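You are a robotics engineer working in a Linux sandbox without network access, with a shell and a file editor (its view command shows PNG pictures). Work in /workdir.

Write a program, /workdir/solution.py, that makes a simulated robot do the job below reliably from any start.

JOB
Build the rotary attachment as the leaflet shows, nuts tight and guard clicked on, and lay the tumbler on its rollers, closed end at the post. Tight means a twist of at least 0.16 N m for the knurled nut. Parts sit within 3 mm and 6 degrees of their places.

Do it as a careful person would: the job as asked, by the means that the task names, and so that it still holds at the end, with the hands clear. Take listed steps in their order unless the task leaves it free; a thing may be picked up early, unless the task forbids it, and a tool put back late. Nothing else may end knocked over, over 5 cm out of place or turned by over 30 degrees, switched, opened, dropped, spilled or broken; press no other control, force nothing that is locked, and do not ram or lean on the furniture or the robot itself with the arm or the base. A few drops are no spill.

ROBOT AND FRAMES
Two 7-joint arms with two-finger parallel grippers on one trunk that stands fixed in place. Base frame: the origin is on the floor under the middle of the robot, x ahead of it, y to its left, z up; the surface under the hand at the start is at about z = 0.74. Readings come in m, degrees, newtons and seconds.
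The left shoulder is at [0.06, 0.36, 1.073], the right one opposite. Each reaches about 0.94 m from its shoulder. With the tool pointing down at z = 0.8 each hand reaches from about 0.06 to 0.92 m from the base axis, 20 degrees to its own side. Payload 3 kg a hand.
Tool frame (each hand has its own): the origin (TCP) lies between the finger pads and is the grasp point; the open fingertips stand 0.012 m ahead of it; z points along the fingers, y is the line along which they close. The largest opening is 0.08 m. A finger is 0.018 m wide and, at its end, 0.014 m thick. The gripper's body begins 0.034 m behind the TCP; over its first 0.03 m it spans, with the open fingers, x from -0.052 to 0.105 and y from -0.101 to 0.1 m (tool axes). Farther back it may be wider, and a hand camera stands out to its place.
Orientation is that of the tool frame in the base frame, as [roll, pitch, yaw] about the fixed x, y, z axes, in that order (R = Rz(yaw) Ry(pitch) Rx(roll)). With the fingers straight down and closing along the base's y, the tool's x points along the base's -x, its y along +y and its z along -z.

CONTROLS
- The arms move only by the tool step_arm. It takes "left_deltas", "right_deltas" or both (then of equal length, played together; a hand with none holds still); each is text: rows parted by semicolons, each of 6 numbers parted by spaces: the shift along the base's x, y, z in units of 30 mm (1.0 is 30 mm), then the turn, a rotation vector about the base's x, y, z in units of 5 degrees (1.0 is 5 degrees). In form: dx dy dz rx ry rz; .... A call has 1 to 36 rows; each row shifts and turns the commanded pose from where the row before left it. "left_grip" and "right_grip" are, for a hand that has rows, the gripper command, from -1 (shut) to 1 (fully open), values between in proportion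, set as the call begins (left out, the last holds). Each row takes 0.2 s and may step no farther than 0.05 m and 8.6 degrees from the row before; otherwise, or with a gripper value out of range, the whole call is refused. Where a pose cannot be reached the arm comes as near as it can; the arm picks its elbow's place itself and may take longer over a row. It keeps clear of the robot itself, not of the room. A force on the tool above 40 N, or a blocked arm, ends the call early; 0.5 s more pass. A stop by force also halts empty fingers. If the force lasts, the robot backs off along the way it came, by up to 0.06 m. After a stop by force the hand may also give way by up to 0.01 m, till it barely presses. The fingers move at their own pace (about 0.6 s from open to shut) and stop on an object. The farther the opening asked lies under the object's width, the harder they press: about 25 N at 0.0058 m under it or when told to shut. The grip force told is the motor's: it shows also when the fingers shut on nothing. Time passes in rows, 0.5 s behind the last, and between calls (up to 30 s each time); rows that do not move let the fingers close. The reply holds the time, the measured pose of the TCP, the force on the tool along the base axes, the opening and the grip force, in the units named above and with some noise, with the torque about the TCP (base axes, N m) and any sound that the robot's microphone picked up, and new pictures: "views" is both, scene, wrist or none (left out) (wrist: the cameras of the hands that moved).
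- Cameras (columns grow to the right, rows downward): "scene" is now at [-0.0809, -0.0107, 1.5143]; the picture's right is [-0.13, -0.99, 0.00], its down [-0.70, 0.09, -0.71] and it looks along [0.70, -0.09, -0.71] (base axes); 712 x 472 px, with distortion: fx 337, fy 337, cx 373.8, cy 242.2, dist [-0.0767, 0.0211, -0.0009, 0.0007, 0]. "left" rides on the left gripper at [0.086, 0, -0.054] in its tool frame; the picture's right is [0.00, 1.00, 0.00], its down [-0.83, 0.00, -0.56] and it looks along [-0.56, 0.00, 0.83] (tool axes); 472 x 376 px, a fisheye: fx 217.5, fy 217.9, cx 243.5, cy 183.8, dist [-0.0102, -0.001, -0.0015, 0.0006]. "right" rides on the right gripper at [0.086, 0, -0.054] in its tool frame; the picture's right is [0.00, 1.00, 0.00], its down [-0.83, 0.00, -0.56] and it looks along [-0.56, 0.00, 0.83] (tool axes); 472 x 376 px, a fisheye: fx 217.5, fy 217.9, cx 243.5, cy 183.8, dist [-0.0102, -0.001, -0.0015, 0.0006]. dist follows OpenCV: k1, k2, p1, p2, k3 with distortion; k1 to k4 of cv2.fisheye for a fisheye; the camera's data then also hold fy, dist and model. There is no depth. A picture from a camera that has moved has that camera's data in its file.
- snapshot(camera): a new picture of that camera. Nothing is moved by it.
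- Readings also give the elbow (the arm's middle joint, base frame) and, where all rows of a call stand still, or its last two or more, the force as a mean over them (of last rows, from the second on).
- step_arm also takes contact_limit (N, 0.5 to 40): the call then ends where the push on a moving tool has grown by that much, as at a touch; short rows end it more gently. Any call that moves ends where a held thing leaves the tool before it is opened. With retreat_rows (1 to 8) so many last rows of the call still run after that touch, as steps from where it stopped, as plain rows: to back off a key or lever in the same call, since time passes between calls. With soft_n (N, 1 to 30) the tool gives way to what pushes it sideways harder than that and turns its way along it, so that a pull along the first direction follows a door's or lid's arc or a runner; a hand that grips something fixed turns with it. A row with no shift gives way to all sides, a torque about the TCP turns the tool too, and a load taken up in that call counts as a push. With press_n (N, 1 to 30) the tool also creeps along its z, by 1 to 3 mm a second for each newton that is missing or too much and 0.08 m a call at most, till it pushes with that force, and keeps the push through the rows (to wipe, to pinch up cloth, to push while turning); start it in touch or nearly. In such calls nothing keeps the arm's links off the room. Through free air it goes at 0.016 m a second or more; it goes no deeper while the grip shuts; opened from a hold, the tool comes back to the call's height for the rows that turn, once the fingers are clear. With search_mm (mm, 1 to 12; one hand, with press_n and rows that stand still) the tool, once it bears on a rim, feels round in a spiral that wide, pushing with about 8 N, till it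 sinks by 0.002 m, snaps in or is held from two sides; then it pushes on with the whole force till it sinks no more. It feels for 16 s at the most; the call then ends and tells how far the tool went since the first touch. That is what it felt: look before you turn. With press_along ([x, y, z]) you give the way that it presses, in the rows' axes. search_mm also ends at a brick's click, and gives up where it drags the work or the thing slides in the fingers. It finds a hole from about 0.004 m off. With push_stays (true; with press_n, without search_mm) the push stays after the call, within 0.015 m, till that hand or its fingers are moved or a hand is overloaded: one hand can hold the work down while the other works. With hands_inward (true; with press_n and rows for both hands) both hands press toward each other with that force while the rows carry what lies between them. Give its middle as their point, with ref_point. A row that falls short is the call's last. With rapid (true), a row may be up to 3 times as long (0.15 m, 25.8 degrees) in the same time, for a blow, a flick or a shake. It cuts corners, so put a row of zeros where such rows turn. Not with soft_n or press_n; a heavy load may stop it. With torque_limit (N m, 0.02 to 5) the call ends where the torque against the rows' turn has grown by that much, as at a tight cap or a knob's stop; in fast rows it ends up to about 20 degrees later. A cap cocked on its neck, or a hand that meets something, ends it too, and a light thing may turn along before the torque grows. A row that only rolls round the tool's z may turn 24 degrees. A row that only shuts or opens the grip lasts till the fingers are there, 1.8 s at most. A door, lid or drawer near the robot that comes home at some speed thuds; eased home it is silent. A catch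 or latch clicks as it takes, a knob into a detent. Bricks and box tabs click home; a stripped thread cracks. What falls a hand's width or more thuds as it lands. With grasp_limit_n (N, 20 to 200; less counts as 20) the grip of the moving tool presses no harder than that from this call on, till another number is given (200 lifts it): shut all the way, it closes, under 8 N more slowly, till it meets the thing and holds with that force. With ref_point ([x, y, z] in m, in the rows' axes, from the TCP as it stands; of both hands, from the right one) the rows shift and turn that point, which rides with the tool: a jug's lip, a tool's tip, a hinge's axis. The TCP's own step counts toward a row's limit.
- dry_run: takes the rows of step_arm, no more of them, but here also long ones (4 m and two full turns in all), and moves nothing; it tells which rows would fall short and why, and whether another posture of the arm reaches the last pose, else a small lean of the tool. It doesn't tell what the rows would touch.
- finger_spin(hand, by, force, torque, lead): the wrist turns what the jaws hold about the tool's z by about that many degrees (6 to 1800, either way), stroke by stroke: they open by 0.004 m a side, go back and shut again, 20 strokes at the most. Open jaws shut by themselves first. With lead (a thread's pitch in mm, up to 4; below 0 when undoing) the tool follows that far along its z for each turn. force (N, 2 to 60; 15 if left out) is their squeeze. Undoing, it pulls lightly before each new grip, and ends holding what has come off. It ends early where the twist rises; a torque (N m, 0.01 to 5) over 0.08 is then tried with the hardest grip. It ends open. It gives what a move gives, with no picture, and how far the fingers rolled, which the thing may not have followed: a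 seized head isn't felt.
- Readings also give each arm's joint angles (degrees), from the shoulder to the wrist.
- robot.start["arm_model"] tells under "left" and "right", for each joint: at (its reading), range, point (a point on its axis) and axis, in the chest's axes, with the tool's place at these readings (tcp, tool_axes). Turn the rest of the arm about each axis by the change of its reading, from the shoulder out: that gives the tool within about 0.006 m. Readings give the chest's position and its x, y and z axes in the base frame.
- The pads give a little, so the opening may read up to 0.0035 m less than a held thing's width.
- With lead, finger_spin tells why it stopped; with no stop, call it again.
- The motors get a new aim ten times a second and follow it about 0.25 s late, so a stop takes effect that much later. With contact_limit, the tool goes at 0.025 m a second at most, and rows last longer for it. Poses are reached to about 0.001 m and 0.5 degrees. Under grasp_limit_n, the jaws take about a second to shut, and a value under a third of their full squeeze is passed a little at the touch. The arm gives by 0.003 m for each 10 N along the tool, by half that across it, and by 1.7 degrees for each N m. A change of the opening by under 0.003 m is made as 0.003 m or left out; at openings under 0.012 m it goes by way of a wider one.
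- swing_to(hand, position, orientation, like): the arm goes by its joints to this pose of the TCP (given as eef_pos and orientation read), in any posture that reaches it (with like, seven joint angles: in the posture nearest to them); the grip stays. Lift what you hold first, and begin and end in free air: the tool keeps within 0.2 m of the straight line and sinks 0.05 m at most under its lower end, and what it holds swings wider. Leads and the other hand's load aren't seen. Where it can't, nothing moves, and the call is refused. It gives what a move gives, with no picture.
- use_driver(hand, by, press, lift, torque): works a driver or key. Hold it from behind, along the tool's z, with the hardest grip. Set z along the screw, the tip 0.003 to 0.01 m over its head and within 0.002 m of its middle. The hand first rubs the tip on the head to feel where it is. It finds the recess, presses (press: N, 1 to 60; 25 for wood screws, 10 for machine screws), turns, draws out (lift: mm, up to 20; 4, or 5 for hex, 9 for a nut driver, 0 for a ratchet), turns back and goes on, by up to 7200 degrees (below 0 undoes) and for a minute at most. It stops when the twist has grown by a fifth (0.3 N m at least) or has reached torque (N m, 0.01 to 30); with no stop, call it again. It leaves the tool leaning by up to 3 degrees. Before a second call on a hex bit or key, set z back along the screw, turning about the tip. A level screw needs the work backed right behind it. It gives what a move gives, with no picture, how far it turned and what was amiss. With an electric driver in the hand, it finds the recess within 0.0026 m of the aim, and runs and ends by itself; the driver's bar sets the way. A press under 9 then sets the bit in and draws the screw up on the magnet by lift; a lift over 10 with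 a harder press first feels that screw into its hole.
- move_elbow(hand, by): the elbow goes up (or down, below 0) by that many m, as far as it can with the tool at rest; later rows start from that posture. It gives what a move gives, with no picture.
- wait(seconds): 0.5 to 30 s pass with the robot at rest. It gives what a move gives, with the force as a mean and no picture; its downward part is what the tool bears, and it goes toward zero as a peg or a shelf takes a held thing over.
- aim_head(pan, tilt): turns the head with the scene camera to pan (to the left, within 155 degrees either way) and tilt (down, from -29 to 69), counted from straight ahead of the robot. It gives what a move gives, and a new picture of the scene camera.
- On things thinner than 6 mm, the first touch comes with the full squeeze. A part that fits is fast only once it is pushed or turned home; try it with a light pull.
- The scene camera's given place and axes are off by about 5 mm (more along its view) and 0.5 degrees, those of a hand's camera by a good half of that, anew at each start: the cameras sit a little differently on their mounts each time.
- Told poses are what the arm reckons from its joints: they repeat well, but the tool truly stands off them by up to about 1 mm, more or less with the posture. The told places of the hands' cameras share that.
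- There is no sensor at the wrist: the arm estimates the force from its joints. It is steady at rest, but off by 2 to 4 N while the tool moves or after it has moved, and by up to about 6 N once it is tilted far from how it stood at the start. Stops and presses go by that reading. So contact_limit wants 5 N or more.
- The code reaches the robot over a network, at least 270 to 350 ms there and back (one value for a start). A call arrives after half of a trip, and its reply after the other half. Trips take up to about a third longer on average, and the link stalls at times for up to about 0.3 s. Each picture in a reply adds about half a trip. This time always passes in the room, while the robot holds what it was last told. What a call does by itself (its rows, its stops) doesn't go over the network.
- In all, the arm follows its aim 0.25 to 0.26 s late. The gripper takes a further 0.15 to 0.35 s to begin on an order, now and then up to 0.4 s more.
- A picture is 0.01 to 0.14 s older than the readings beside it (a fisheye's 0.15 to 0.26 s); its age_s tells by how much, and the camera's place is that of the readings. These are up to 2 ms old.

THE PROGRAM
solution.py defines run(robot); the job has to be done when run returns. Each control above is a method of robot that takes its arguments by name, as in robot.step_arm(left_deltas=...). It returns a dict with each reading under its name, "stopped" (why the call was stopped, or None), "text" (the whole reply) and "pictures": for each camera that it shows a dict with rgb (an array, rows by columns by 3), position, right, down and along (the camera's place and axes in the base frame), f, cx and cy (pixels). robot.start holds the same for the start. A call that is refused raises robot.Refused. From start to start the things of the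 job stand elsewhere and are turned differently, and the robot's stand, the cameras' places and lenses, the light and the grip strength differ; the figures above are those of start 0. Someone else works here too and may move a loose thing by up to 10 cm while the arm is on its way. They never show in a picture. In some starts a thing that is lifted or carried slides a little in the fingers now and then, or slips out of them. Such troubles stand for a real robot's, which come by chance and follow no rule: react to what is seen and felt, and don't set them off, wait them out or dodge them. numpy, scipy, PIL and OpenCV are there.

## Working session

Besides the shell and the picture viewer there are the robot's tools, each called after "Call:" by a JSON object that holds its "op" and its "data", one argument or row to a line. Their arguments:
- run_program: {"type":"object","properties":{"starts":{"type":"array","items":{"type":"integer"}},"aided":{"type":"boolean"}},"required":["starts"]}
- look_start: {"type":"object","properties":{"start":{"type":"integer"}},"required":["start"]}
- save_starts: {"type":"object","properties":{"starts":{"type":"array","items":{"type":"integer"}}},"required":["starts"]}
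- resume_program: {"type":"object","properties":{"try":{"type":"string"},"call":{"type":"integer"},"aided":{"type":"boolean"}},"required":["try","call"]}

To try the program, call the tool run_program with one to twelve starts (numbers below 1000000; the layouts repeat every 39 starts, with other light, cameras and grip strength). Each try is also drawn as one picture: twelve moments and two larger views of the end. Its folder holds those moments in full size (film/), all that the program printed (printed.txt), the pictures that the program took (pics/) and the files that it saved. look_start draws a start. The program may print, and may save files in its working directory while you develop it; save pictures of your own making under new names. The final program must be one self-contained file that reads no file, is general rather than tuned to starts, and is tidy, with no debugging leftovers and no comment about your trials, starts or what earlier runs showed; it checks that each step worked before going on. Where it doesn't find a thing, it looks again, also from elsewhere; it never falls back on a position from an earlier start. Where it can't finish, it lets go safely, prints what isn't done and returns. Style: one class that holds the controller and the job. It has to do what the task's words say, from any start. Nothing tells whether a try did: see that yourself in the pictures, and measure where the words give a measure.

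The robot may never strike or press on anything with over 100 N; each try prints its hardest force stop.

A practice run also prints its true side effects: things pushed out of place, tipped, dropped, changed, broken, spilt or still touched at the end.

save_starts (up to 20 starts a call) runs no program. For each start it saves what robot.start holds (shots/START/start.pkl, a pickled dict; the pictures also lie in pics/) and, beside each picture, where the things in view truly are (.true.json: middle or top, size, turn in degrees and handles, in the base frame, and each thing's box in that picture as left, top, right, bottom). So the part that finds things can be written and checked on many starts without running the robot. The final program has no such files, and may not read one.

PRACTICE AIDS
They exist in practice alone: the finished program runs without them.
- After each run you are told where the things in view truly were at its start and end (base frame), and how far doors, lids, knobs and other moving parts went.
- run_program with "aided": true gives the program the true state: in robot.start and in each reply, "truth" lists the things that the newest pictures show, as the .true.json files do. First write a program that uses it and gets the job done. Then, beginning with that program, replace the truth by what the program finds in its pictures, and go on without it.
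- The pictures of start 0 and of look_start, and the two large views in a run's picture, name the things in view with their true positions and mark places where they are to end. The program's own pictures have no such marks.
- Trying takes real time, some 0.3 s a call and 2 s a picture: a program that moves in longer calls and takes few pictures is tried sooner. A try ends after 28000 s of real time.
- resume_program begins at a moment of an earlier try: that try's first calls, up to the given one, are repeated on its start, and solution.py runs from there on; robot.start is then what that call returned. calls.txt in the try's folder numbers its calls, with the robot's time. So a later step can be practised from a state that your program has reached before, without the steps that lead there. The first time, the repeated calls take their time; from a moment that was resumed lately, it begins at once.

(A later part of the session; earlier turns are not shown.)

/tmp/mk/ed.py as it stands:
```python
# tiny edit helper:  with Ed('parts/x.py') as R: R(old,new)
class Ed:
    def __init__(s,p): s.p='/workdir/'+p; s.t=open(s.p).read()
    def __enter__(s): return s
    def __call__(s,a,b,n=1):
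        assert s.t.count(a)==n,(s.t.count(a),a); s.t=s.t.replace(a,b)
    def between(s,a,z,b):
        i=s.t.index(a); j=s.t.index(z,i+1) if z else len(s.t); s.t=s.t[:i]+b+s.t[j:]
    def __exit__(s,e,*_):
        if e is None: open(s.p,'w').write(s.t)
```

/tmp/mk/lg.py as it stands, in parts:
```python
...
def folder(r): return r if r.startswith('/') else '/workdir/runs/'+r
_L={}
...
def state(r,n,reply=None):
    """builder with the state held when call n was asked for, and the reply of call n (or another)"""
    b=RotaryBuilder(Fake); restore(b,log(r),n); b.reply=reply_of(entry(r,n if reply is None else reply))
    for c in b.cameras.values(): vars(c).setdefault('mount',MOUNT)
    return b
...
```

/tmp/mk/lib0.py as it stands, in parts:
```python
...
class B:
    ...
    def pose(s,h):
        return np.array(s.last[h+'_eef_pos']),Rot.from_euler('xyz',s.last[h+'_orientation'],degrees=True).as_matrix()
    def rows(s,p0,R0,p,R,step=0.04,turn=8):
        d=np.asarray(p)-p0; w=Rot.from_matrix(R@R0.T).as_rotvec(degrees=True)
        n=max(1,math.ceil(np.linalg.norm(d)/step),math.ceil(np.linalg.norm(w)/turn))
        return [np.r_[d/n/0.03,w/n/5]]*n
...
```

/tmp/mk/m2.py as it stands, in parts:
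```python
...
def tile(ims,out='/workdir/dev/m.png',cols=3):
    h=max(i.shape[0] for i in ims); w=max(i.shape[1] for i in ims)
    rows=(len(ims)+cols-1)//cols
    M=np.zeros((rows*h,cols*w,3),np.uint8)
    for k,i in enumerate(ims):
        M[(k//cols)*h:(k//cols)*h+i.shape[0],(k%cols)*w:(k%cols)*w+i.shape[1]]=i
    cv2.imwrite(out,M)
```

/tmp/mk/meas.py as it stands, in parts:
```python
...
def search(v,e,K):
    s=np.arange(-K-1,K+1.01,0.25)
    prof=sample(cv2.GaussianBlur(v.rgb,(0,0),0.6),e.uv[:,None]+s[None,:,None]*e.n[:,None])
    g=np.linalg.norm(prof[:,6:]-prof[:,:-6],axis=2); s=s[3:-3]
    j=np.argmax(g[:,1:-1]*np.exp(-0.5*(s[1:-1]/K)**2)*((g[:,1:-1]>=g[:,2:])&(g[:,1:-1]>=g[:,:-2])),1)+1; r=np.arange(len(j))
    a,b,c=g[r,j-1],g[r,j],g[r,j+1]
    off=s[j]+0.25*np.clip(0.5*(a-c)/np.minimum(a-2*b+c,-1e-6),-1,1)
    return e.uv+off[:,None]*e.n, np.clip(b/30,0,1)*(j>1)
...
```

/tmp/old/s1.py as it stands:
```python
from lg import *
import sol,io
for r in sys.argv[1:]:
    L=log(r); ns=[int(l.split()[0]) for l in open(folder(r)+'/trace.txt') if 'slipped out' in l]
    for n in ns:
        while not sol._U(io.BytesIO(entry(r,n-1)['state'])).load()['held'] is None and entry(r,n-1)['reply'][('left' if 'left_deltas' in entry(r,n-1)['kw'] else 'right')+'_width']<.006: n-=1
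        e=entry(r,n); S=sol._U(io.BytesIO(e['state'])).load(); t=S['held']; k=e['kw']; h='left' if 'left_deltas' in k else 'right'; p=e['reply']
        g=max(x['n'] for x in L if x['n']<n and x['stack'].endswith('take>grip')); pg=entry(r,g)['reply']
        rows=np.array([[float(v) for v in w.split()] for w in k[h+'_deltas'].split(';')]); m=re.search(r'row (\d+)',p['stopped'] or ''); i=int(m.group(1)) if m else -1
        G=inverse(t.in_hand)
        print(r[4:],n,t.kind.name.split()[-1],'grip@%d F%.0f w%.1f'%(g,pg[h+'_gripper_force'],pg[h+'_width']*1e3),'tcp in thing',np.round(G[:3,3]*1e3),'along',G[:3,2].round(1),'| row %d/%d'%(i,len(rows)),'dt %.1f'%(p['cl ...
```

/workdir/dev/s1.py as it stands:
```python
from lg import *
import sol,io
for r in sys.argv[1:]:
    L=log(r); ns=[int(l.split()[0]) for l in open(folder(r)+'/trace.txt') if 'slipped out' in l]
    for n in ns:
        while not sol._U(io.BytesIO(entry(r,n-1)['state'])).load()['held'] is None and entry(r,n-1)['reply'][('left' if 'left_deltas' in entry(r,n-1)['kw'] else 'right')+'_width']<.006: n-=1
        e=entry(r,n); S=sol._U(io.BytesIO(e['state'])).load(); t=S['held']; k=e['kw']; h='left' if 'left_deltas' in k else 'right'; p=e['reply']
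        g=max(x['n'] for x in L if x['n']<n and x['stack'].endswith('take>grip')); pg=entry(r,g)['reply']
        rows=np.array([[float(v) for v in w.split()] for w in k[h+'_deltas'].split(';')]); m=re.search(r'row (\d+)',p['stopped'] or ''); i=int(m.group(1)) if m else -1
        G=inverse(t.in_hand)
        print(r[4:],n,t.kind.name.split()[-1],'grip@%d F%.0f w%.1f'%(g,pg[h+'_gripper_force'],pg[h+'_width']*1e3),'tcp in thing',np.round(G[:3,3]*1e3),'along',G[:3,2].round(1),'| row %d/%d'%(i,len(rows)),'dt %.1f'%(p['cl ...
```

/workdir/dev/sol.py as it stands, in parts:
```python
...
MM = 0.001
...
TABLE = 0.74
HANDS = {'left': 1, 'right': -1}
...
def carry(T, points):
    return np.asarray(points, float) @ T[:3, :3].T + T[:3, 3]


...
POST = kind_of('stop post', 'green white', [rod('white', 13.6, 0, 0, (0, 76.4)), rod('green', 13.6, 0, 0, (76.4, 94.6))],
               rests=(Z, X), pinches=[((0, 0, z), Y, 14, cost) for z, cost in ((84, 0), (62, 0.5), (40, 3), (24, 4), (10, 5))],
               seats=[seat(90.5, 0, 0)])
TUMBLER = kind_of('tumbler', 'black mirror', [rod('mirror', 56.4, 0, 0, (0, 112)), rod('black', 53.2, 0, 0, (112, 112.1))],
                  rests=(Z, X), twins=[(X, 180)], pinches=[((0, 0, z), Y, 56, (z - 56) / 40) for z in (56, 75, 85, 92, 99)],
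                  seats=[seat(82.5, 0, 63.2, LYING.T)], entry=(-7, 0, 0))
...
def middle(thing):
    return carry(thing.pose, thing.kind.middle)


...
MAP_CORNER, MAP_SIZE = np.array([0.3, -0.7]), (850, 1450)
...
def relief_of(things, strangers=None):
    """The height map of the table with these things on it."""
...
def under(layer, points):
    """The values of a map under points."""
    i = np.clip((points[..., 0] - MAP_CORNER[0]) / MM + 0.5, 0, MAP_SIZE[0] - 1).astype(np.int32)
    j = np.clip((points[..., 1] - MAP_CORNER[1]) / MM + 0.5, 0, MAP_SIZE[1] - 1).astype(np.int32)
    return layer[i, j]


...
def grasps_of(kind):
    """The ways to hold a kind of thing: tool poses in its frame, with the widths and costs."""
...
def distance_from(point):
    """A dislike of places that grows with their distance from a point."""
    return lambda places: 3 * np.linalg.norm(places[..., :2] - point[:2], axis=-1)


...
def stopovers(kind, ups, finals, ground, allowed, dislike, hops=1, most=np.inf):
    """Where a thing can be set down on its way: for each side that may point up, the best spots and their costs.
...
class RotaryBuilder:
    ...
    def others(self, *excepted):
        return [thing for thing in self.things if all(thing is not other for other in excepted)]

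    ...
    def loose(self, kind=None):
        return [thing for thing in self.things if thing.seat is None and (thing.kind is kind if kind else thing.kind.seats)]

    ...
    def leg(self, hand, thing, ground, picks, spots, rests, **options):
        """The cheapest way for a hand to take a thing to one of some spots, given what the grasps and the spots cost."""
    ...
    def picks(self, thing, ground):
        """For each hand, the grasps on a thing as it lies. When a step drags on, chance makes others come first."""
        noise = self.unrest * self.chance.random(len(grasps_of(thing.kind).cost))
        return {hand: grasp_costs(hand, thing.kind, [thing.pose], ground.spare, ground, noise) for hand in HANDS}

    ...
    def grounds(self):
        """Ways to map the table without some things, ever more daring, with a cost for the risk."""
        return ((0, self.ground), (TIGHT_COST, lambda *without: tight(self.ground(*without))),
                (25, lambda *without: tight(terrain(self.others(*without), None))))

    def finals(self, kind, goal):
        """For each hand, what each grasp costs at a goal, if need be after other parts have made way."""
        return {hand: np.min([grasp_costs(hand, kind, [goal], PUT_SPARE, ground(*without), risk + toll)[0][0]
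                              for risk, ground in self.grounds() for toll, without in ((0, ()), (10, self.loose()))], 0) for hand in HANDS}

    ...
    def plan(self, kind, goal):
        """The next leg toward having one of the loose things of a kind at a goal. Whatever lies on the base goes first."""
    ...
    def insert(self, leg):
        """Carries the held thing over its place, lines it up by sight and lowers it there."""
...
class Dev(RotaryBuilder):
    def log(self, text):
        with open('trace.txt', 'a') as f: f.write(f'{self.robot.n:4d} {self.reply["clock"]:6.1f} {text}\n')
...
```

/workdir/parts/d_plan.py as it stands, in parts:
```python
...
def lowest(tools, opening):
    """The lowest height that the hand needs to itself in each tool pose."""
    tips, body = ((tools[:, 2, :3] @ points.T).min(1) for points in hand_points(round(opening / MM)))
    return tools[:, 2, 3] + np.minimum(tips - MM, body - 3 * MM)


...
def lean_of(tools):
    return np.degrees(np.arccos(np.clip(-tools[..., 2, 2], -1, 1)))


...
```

```bash
cd /workdir/dev; cat > /tmp/t2.py <<'E'
import sys; sys.path.insert(0,'/workdir/dev')
from lg import *
b=state('026_start181',348)
t=b.loose(POST)[0]; goal=b.base.pose@POST.seats[0]
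F=b.finals(POST,goal)
G=grasps_of(POST)
dis=distance_from(np.array([.68,0]))
S=stopovers(POST,POST.rests,F,b.ground(),b.desk,dis,3); print([(len(s),c[:3],s[0][:3,3]) for s,c in S])
for risk,ground in b.grounds():
    g=ground(t); P=b.picks(t,g)
    for h in HANDS:
        print(risk,h,[b.leg(h,t,g,P[h],*s,ease=True,tries=12).cost for s in S],[b.leg(h,t,g,P[h],*s,ease=True).cost for s in S])
print(t.kind is POST, POST.rests[1] is X)
E
python /tmp/t2.py; grep -n "TIGHT_COST" sol.py
```

```text
[(14, array([4.28, 4.32, 4.33]), array([ 0.67, -0.02,  0.74]))]
0 left [np.float64(inf)] [np.float64(inf)]
0 right [np.float64(inf)] [np.float64(inf)]
7 left [np.float64(inf)] [np.float64(inf)]
7 right [np.float64(inf)] [np.float64(inf)]
25 left [np.float64(inf)] [np.float64(inf)]
25 right [np.float64(inf)] [np.float64(inf)]
True True
797:HOP_COST, TIGHT_COST = 3.5, 7
1235:            for risk, margins in ((0, ground), (TIGHT_COST, tight(ground))):
1837:        return ((0, self.ground), (TIGHT_COST, lambda *without: tight(self.ground(*without))),
```

```bash
cd /workdir/dev; cat > /tmp/e1.py <<'E'
import sys; sys.path.insert(0,'/workdir/dev')
from ed import Ed
with Ed('parts/d_plan.py') as R:
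    R('''        sunk = lowest(tools, opening) < carry(highest, kind.skin)[:, 2].min() - 0.3 * MM
        likely = list(dict.fromkeys(rows[np.argsort(extra + (lean_of(tools) / 30) ** 2 + 4 * sunk)]))[:tries]
''','''        sunk = (carry(highest, kind.skin)[:, 2].min() - lowest(tools, opening)) / MM
        guesses = extra + (lean_of(tools) / 30) ** 2 + 4 * (sunk > 0.3) + 8 * (sunk > 2)
        likely = list(dict.fromkeys(rows[np.argsort(guesses)]))[:tries]
''')
E
python /tmp/e1.py; cd ..; ./build.sh; cd dev; python /tmp/t2.py;  cat > /tmp/t3.py <<'E'
import sys; sys.path.insert(0,'/workdir/dev')
from lg import *
for n in (348,362,374,386):
    b=state('026_start181',n); t0=time.process_time(); b.setbacks=0; b.unrest=0
    leg=b.plan(POST,b.base.pose@POST.seats[0]); print(leg.cost,time.process_time()-t0)
    if np.isfinite(leg.cost): print(leg.hand,leg.rough,leg.ground.slack,carry(leg.grip,[0,0,0])*1e3,lean_of(np.array(leg.tools)),leg.thing.kind.name,leg.target[:3,2:].T)
E
python /tmp/t3.py
```

```text
[(14, array([4.28, 4.32, 4.33]), array([ 0.67, -0.02,  0.74])), (40, array([21.12, 21.18, 21.18]), array([ 0.67, -0.01,  0.75]))]
0 left [np.float64(inf), np.float64(inf)] [np.float64(inf), np.float64(inf)]
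0 right [np.float64(inf), np.float64(24.356520587001384)] [np.float64(inf), np.float64(24.356520587001384)]
7 left [np.float64(inf), np.float64(37.188180776904844)] [np.float64(inf), np.float64(37.188180776904844)]
7 right [np.float64(inf), np.float64(24.456011456909707)] [np.float64(inf), np.float64(24.456011456909707)]
25 left [np.float64(inf), np.float64(36.861208471548565)] [np.float64(inf), np.float64(36.861208471548565)]
25 right [np.float64(inf), np.float64(24.59722104358852)] [np.float64(inf), np.float64(24.59722104358852)]
True True
24.037335188520956 103.310521036
right False 0 [-8.31  0.   80.56] [ 9.68 22.5 ] stop post [[-0.87  0.5   0.  ]
 [ 0.67 -0.08  0.75]]
24.14386991835766 92.780172161
right False 0 [-8.69  0.   59.67] [ 6.32 15.  ] stop post [[-0.87  0.5   0.  ]
 [ 0.67 -0.08  0.75]]
24.03422745949389 95.972475127
right False 0 [-8.69  0.   59.67] [ 3.63 15.  ] stop post [[-0.87  0.5   0.  ]
 [ 0.67 -0.08  0.75]]
24.19384906324869 103.25035097800003
right False 0 [-8.69  0.   59.67] [ 6.09 15.  ] stop post [[-0.87  0.5   0.  ]
 [ 0.67 -0.08  0.75]]
```

```bash
cd /workdir/dev; cat /tmp/mock_old.txt | cut -c1-330; python s1.py 022_start* 026_start* 2>/dev/null | tail -5; ls ../runs | tr '\n' ' ' | tail -c 600; ls ../runs/026_start183
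```

```text
L0 d0 s0 cpu32 calls294 t726 blL7/7(2) blL7/7(1) bl>L0/0(5) blR0/0(2) tu>R7/7(10) bl>L7/7(6) blR7/7(1) moL0/0(0) roR0/4(2) roR0/4(2) baR7/7(2) baR0/0(1) nuR7/7(1) [R0 270 z14] nu>R22/48(13) nuR0/0(1) [R0 270 z14] guR7/7(2) poR0/0(1) tuR67/24(8) OK
L1 d0 s0 cpu30 calls307 t745 blL0/0(1) blL7/7(1) tu>L22/22(11) blL15/15(3) tu>L15/15(12) bl>L7/7(6) blL7/7(1) moL0/0(2) roL15/15(2) roL23/22(6) baL0/0(3) baL15/15(2) nuL4/7(2) [L0 270 z14] nuL15/15(1) [L14 140 z17] guL7/7(2) poL7/7(0) tuL60/30(6) OK
L2 d0 s0 cpu24 calls285 t711 blL15/15(2) blL7/7(1) bl>L0/0(6) blR15/15(3) blL15/15(2) moL7/7(1) roR22/23(10) roR7/9(3) baL7/7(2) baR7/7(2) nuL7/7(2) [L0 270 z14] gu>R7/7(14) nu>R26/15(8) nuR7/7(1) [R0 270 z14] guL15/15(2) poR7/7(1) tuL60/30(7) OK
L3 d0 s0 cpu29 calls288 t736 blL15/15(2) blL7/7(1) bl>L0/0(16) tu>R7/7(13) blR15/15(2) blL30/30(4) mo>L37/37(12) moL0/0(0) roR15/24(10) roR7/9(2) baL7/7(2) baR30/30(6) nuL7/7(2) [L0 270 z14] nuR7/7(2) [R0 270 z14] guR22/22(3) poR7/7(1) tuL52/37(7) OK
L4 d0 s0 cpu24 calls297 t738 blL7/7(2) blL7/7(1) tu>L15/15(9) blL15/15(3) blL7/7(1) moL22/22(1) ro>R0/0(8) roL4/4(3) roR7/9(4) baL0/0(2) baL15/15(2) nuL0/0(1) [L0 270 z14] nuL15/15(2) [L14 150 z17] guL7/7(2) poL7/7(0) tuL60/30(6) OK
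L5 d0 s0 cpu20 calls260 t621 blL7/7(1) blL7/7(1) tu>L15/15(8) blL7/7(2) blL0/0(1) moL0/0(0) roL7/7(3) roR7/9(3) baL7/7(9) baL0/0(1) nuL0/0(1) [L0 270 z14] nuL0/0(1) [L0 270 z14] guL0/0(2) poL0/0(0) tuL60/30(6) OK
L6 d0 s0 cpu35 calls330 t808 blL0/0(1) blL7/7(1) blL15/15(6) tu>L15/15(7) blL15/15(1) mo>L60/60(20) moL0/0(0) roL23/23(5) ro>R0/0(7) roL4/0(4) baL0/0(2) baL15/15(2) nuL0/0(2) [L0 270 z14] po>R0/0(16) nu>R3/26(10) nuL15/15(2) [L22 130 z17] guL0/0(2) poL15/15(1) tuL52/37(6) OK
L7 d0 s0 cpu31 calls331 t792 blL7/7(2) blL7/7(1) tu>L15/15(12) blL30/30(6) blL37/37(6) moL0/0(0) roL23/23(5) ro>R7/9(8) roL0/4(2) baL0/0(2) baL22/22(3) nuL0/0(1) [L0 270 z14] po>L0/0(15) nu>L5/22(10) nuL22/22(2) [R22 110 z17] guL0/0(2) poL15/15(1) tuL52/37(6) OK
L8 d0 s0 cpu27 calls278 t685 blL15/15(3) blL7/7(1) tu>L22/22(9) blL7/7(2) bl~L21/21(25) blL7/7(1) moL0/0(0) roL23/22(3) roL15/15(6) baL0/0(2) baL7/7(2) nuL15/15(2) [L0 270 z14] nu>L17/22(7) nuL7/7(1) [L0 270 z14] guL0/0(2) poL0/0(0) tuL60/30(6) OK
L9 d0 s0 cpu24 calls272 t666 blL15/15(3) blL7/7(1) tu>L30/30(12) blL22/22(5) blL7/7(1) moL0/0(0) roR0/0(1) roR0/4(2) baL0/0(2) baR0/0(1) nuL0/0(2) [L0 270 z14] gu>R0/0(7) nuR7/7(1) [R0 270 z14] guR7/7(2) poL7/7(0) tuL52/37(6) OK
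L10 d0 s0 cpu21 calls261 t630 blL7/7(1) blL7/7(1) blL7/7(4) tu>L0/0(8) blL15/15(3) moL0/0(0) roL7/7(1) roL15/15(3) baL0/0(9) baL0/0(1) nuL7/7(2) [L0 270 z14] nuL7/7(1) [L0 270 z14] guL0/0(2) poL0/0(0) tuL60/30(6) OK
L11 d0 s0 cpu29 calls283 t669 blL0/0(1) blL7/7(1) tu>L15/15(8) blL7/7(2) tu>L15/15(11) bl>L0/0(6) blL0/0(1) moL7/7(2) roL7/9(2) roL9/9(3) baL0/0(9) baL0/0(1) nuL7/7(1) [L0 270 z14] nu>L2/22(7) nuL0/0(1) [L0 270 z14] guL0/0(2) poL0/0(0) tuL60/30(6) OK
L12 d0 s0 cpu17 calls307 t679 blL7/7(2) blL7/7(1) blL30/30(5) blL7/7(1) moL22/22(2) roL23/23(5) ro>R0/0(6) roL7/9(2) baL0/0(3) baL15/15(2) nuL0/0(2) [L0 270 z14] nuL7/7(1) [L0 110 z14] guL7/7(2) poL7/7(0) tuL52/37(6) OK
L13 d0 s0 cpu17 calls296 t708 blL0/0(1) blL7/7(1) blL7/7(2) blL7/7(1) moL15/15(2) roR0/4(2) roR0/4(2) baL0/0(2) baL30/30(6) nuL0/0(1) [L0 270 z14] nuR7/7(1) [R14 120 z17] guL0/0(2) poL0/0(0) tuL52/37(7) OK
L14 d0 s0 cpu20 calls309 t745 blL0/0(1) blL7/7(1) blL30/30(7) blL7/7(1) moL7/7(2) roL15/15(4) roL23/22(6) baL0/0(3) baL30/30(6) nuL22/22(2) [L0 270 z14] nuL7/7(1) [L14 100 z17] guL0/0(2) poL7/7(0) tuL52/37(6) OK
L15 d0 s0 cpu49 calls296 t777 blL15/15(3) blL22/22(2) tu>R0/0(14) bl>L7/7(6) blR7/7(2) bl~L45/45(24) blR7/7(1) moL7/7(1) roR15/15(3) roR0/4(2) baL7/7(2) baL30/30(6) nuL7/7(2) [L0 270 z14] nuR0/0(1) [R0 270 z14] guR22/22(3) poR7/7(1) tuL60/30(7) OK
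L16 d0 s0 cpu90 calls337 t836 blL22/22(4) blL7/7(1) bl>L0/0(18) tu>R15/15(17) blR22/22(4) bl~L33/33(34) blR7/7(1) moL30/30(4) roR15/33(12) roR22/23(5) baL7/7(2) nu>L15/15(8) baR15/15(2) nuL22/22(3) [L0 270 z14] nuL22/22(3) [R22 130 z17] guL0/0(2) poR15/15(1) tu>R22/22(12) tuL52/37(6) OK
L17 d0 s0 cpu24 calls281 t674 blL15/15(3) blL7/7(1) bl>L0/0(15) tu>R7/7(7) blR7/7(1) blL22/22(2) moL0/0(0) roR0/0(1) roR0/4(2) baR7/7(2) baR0/0(1) nuR22/22(5) [R0 270 z14] nu>R1/22(8) nuR0/0(1) [R0 270 z14] guR7/7(2) poR0/0(1) tuR67/24(8) OK
L18 d0 s0 cpu21 calls271 t654 blL0/0(1) blL7/7(1) bl>L0/0(5) blR7/7(1) tu>R7/7(8) blL22/22(3) moL0/0(0) roR0/0(1) roR7/9(2) baR0/0(2) baR0/0(1) nuR0/0(1) [R0 270 z14] nuR4/7(2) [R0 270 z14] guR0/0(2) poR0/0(1) tuR60/31(7) OK
L19 d0 s0 cpu27 calls278 t682 blL7/7(1) blL22/22(2) tu>L15/15(7) blL0/0(1) bl>L22/22(7) blL7/7(1) mo>L0/0(5) moL0/0(0) roL15/15(2) roR7/9(2) baL0/0(2) baL0/0(1) nuL0/0(1) [L0 270 z14] nuL7/7(2) [L0 270 z14] guL0/0(2) poL0/0(0) tuL60/30(6) OK
L20 d0 s0 cpu21 calls266 t625 blL7/7(1) blL7/7(1) tu>L7/7(7) blL0/0(1) blL7/7(1) moL22/22(5) roL0/0(1) roL15/15(4) baL0/0(3) baL0/0(1) nuL0/0(1) [L0 270 z14] nu>L8/15(6) nuL0/0(1) [L0 270 z14] guL0/0(2) poL0/0(0) tuL60/30(6) OK
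L21 d0 s0 cpu34 calls302 t697 blL7/7(1) blL7/7(1) tu>R0/0(8) blL15/15(3) blL7/7(4) moL22/22(5) ro>L30/30(8) roL0/4(0) roR7/9(3) baL0/0(2) baL7/7(2) nuL0/0(1) [L0 270 z14] nuL4/7(2) [L0 130 z14] guL0/0(2) poL0/0(0) tuL52/37(6) OK
L22 d0 s0 cpu22 calls275 t673 blL15/15(2) blL7/7(1) tu>R7/7(7) blR0/0(1) blL22/22(2) moL0/0(0) roR0/4(1) roR0/0(1) baR7/7(3) baR0/0(1) nuR7/7(1) [R0 270 z14] nu>R22/48(13) nuR0/0(1) [R0 270 z14] guR7/7(2) poR0/0(1) tuR67/24(8) OK
L23 d0 s0 cpu26 calls285 t709 blL0/0(1) blL7/7(1) bl>L0/0(5) blR0/0(1) bl>L0/0(6) blR7/7(3) moL0/0(0) tu>L22/22(10) roR7/9(3) roR0/4(2) baL0/0(10) baR0/0(1) nuR22/22(2) [L0 270 z14] nuR0/0(2) [R0 270 z14] guR7/7(2) poR0/0(1) tuL52/37(6) OK
L24 d0 s0 cpu16 calls304 t653 blL7/7(1) blL7/7(1) blL30/30(6) blL7/7(1) moL0/0(0) roR15/15(2) roR0/0(1) baL0/0(2) baL22/22(3) nuL0/0(1) [L0 270 z14] nuL7/7(1) [L0 100 z14] guL0/0(2) poL0/0(0) tuL52/37(7) OK
L25 d0 s0 cpu29 calls314 t743 blL7/7(2) blL15/15(4) tu>L30/30(12) blL22/22(5) blL37/37(4) moL0/0(0) roL23/23(5) roR15/15(6) baL0/0(2) baL22/22(3) nuL7/7(1) [L0 270 z14] po>L0/0(7) nuL15/15(2) [L22 110 z17] guL0/0(2) poL15/15(1) tuL52/37(6) OK
92 020_start93 021_start116 022_start120 022_start123 022_start124 022_start125 022_start131 022_start132 022_start133 022_start142 022_start144 022_start149 022_start154 022_start155 023_start160 023_start161 023_start162 023_start163 023_start164 023_start165 023_start166 023_start167 023_start168 023_start169 023_start170 023_start171 024_start160 024_start161 024_start162 024_start169 025_start160 025_start161 025_start162 025_start169 026_start172 026_start173 026_start174 026_start175 026_start176 026_start177 026_start178 026_start179 026_start180 026_start181 026_start182 026_start183 calls.txt
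film
film.png
log.pkl
pics
printed.txt
solution.py
trace.txt
```

```bash
cd /workdir/dev; cat s1.py; cat > /tmp/t4.py <<'E'
import glob,re,collections
T=collections.Counter(); S=collections.Counter()
for f in sorted(glob.glob('/workdir/runs/0*/trace.txt')):
    r=f.split('/')[-2]
    if r[:3] not in ('016','018','019','020','022','026'): continue
    L=open(f).read().splitlines(); last=None; sl=[]; n=0
    for l in L:
        m=re.search(r'take (.*?) (left|right) (\w+)',l)
        if m: last=(m.group(1),m.group(3)); n+=1
        if re.search(r'held\(',l) and last and last[1]=='final': pass
        if m: T[last[0]]+=1
        m=re.search(r'\* the (.*) slipped',l)
        if m: S[m.group(1)]+=1; sl.append('%s/%s@%d'%(m.group(1).split()[-1],last[1],n))
    print(r,n,sl)
print(T,S)
E
python /tmp/t4.py
```

```text
from lg import *
import sol,io
for r in sys.argv[1:]:
    L=log(r); ns=[int(l.split()[0]) for l in open(folder(r)+'/trace.txt') if 'slipped out' in l]
    for n in ns:
        while not sol._U(io.BytesIO(entry(r,n-1)['state'])).load()['held'] is None and entry(r,n-1)['reply'][('left' if 'left_deltas' in entry(r,n-1)['kw'] else 'right')+'_width']<.006: n-=1
        e=entry(r,n); S=sol._U(io.BytesIO(e['state'])).load(); t=S['held']; k=e['kw']; h='left' if 'left_deltas' in k else 'right'; p=e['reply']
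        g=max(x['n'] for x in L if x['n']<n and x['stack'].endswith('take>grip')); pg=entry(r,g)['reply']
        rows=np.array([[float(v) for v in w.split()] for w in k[h+'_deltas'].split(';')]); m=re.search(r'row (\d+)',p['stopped'] or ''); i=int(m.group(1)) if m else -1
        G=inverse(t.in_hand)
        print(r[4:],n,t.kind.name.split()[-1],'grip@%d F%.0f w%.1f'%(g,pg[h+'_gripper_force'],pg[h+'_width']*1e3),'tcp in thing',np.round(G[:3,3]*1e3),'along',G[:3,2].round(1),'| row %d/%d'%(i,len(rows)),'dt %.1f'%(p['clock']-pg['clock']),'from',np.round(np.array(pg[h+'_eef_pos'])*1e3),'at',np.round(np.array(p[h+'_eef_pos'])*1e3),p.get('heard'),(p['stopped'] or '')[30:60])
016_start0 18 []
016_start2 16 []
016_start4 17 ['motor/final@6']
016_start5 24 []
018_start1 24 []
018_start15 5 []
018_start16 22 []
018_start37 10 []
018_start7 16 ['guard/final@16']
018_start8 4 []
019_start42 19 ['roller/final@12']
019_start45 15 []
019_start46 14 []
019_start47 20 ['block/final@2']
019_start53 12 []
019_start54 18 ['bar/final@13', 'bar/hop@16']
019_start61 12 []
019_start66 21 []
019_start67 13 []
019_start73 23 []
019_start76 19 ['block/final@9']
019_start77 11 []
020_start100 16 []
020_start105 18 []
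020_start106 16 []
020_start112 18 []
020_start115 19 []
020_start116 24 ['block/final@1', 'block/final@4', 'block/final@9', 'block/final@10']
020_start81 19 []
020_start84 15 ['block/hop@4']
020_start85 17 []
020_start86 17 []
020_start92 15 []
020_start93 18 []
022_start120 28 ['tumbler/hop@5', 'bar/final@16', 'bar/hop@17']
022_start123 33 ['guard/final@17', 'guard/hop@32']
022_start124 17 []
022_start125 24 ['block/rough@5']
022_start131 16 []
022_start132 18 ['motor/final@8']
022_start133 15 ['guard/final@15']
022_start142 16 []
022_start144 13 ['tumbler/hop@3', 'tumbler/hop@4', 'bar/final@13']
022_start149 17 []
022_start154 20 ['post/hop@9', 'post/hop@10']
022_start155 16 []
026_start172 24 []
026_start173 17 []
026_start174 20 ['block/final@2', 'motor/final@10']
026_start175 19 []
026_start176 18 []
026_start177 19 ['block/final@1', 'block/final@3']
026_start178 17 ['post/final@15']
026_start179 23 ['block/final@2', 'tumbler/final@22']
026_start180 18 ['block/final@1']
026_start181 16 ['block/final@4', 'post/final@16']
026_start182 19 ['block/final@3']
026_start183 19 ['block/hop@5', 'tumbler/final@19']
Counter({'bearing block': 337, 'tumbler': 157, 'keeper bar': 118, 'roller': 104, 'knurled nut': 103, 'motor': 101, 'gear guard': 59, 'stop post': 48}) Counter({'bearing block': 16, 'keeper bar': 5, 'tumbler': 5, 'gear guard': 4, 'stop post': 4, 'motor': 3, 'roller': 1})
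```

View /workdir/runs/026_start183/film.png

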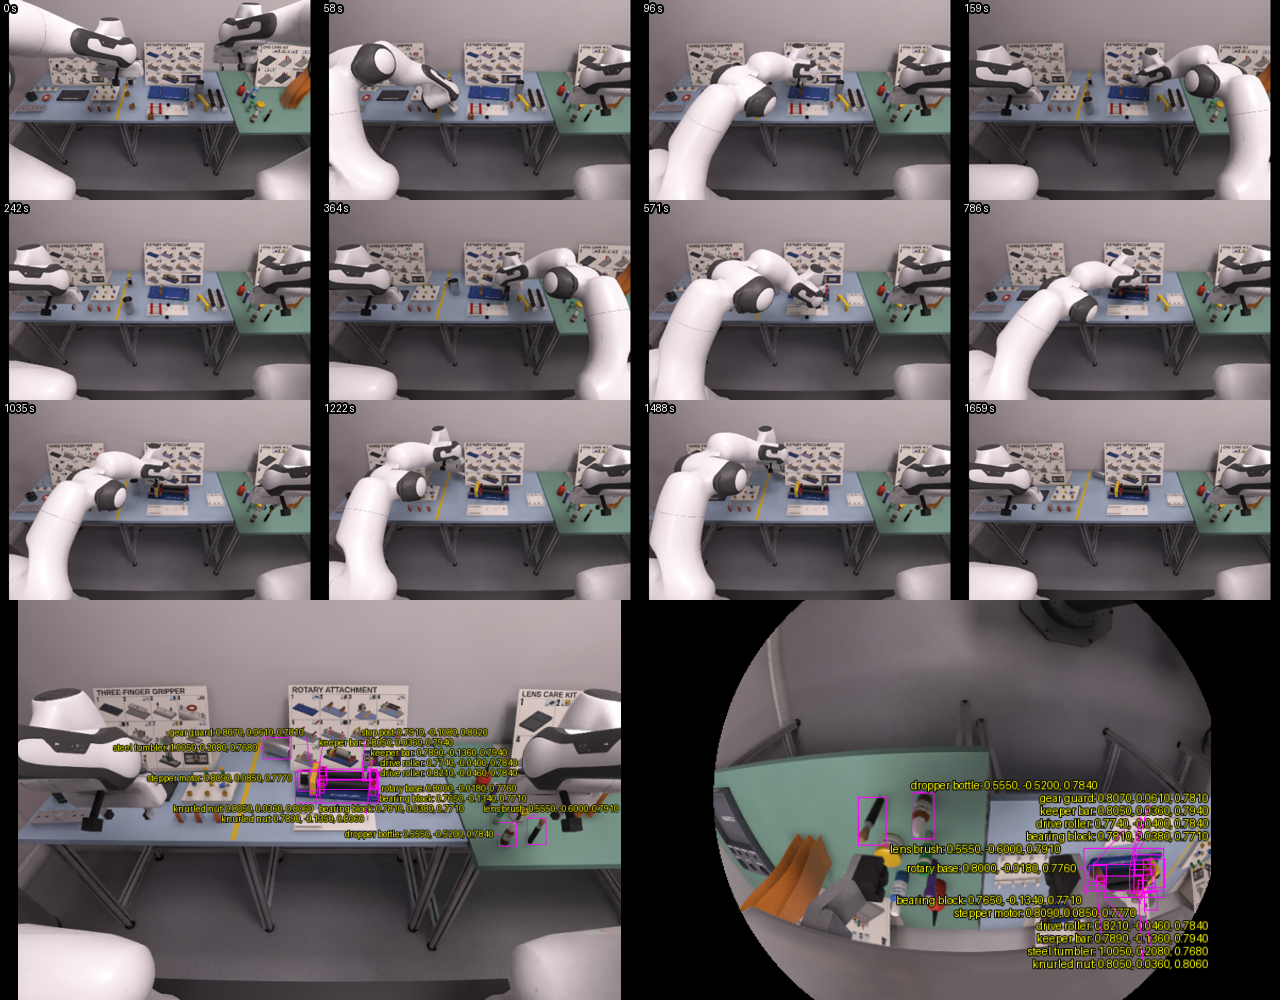

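```bash
cd /workdir/dev; cat > /tmp/e1.py <<'E'
import sys; sys.path.insert(0,'/workdir/dev')
from ed import Ed
with Ed('parts/b_parts.py') as R:
    R("((84, 0), (62, 0.5), (40, 3), (24, 4), (10, 5))","((84, 0), (62, 0.5), (36, 3), (10, 4))")
with Ed('parts/e_job.py') as R:
    R('''    def aside(self, thing, plan=None):''','''    def hazards(self, thing):
        """A dislike of the places where a thing would fall badly: among other things, or at the rim of the desk."""
        bad = (relief_of(self.others(thing), self.strangers) > TABLE + 0.009) + 2 * ~self.desk
        layer = (12 if thing.kind.round else 3) * cv2.GaussianBlur(bad.astype(np.float32), (0, 0), 20 + 400 * thing.kind.radius)
        return lambda places: under(layer, places)

    def aside(self, thing, plan=None):''')
    R('''            return 12 * nearness.sum(1) + (4 if kind.round else 2) * distance_from(middle(thing))(places) + outside
''','''            way = (4 if kind.round else 2) * distance_from(middle(thing))(places)
            return 12 * nearness.sum(1) + way + outside + hazards(places)
''')
    R('''        kind = thing.kind
        work = [''','''        kind, hazards = thing.kind, self.hazards(thing)
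        work = [''')
E
python /tmp/e1.py; cd ..; ./build.sh; cd dev; cat > /tmp/t5.py <<'E'
import sys; sys.path.insert(0,'/workdir/dev')
from lg import *
import sol
ims=[]
for r in sys.argv[1:]:
    r='026_start'+r
    ns=[(int(l.split()[0]),l) for l in open(folder(r)+'/trace.txt') if re.search(r'take (tumbler|stop post) \w+ hop',l)]
    for n,l in ns[:2]:
        b=state(r,n+1,n); b.setbacks=b.unrest=0
        kind=TUMBLER if 'tumbler' in l else POST
        t=b.loose(kind)[0]
        nxt=[e['n'] for e in log(r) if e['n']>n and 'let_go' in e['stack']][0]
        was=middle(state(r,nxt+1).loose(kind)[0])
        H=b.ground().bare
        im=cv2.applyColorMap(np.clip((H-TABLE)/0.08*255,0,255).astype(np.uint8),cv2.COLORMAP_JET); im[~b.desk]//=2
        leg=b.aside(t)
        px=lambda p:tuple(((p[:2]-MAP_CORNER)/MM)[::-1].astype(int).tolist())
        cv2.circle(im,px(was),28,(255,255,255),3)
        if np.isfinite(leg.cost): cv2.circle(im,px(leg.target[:3,3]),24,(0,255,0),3)
        cv2.circle(im,px(middle(t)),32,(255,0,255),3)
        im=cv2.resize(im[150:780,150:1300][::-1,::-1],None,fx=.42,fy=.42,interpolation=cv2.INTER_AREA); cv2.putText(im,r[-3:]+' %d %.1f'%(n,leg.cost),(3,14),0,.5,(0,255,255),1); ims.append(im)
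        del b
    sys.modules['lg']._L.clear()
tile(ims,cols=3)
E
python /tmp/t5.py 172 173 174 175 176 177 178 179 180 181 182 183
```

```text
(no output)
```

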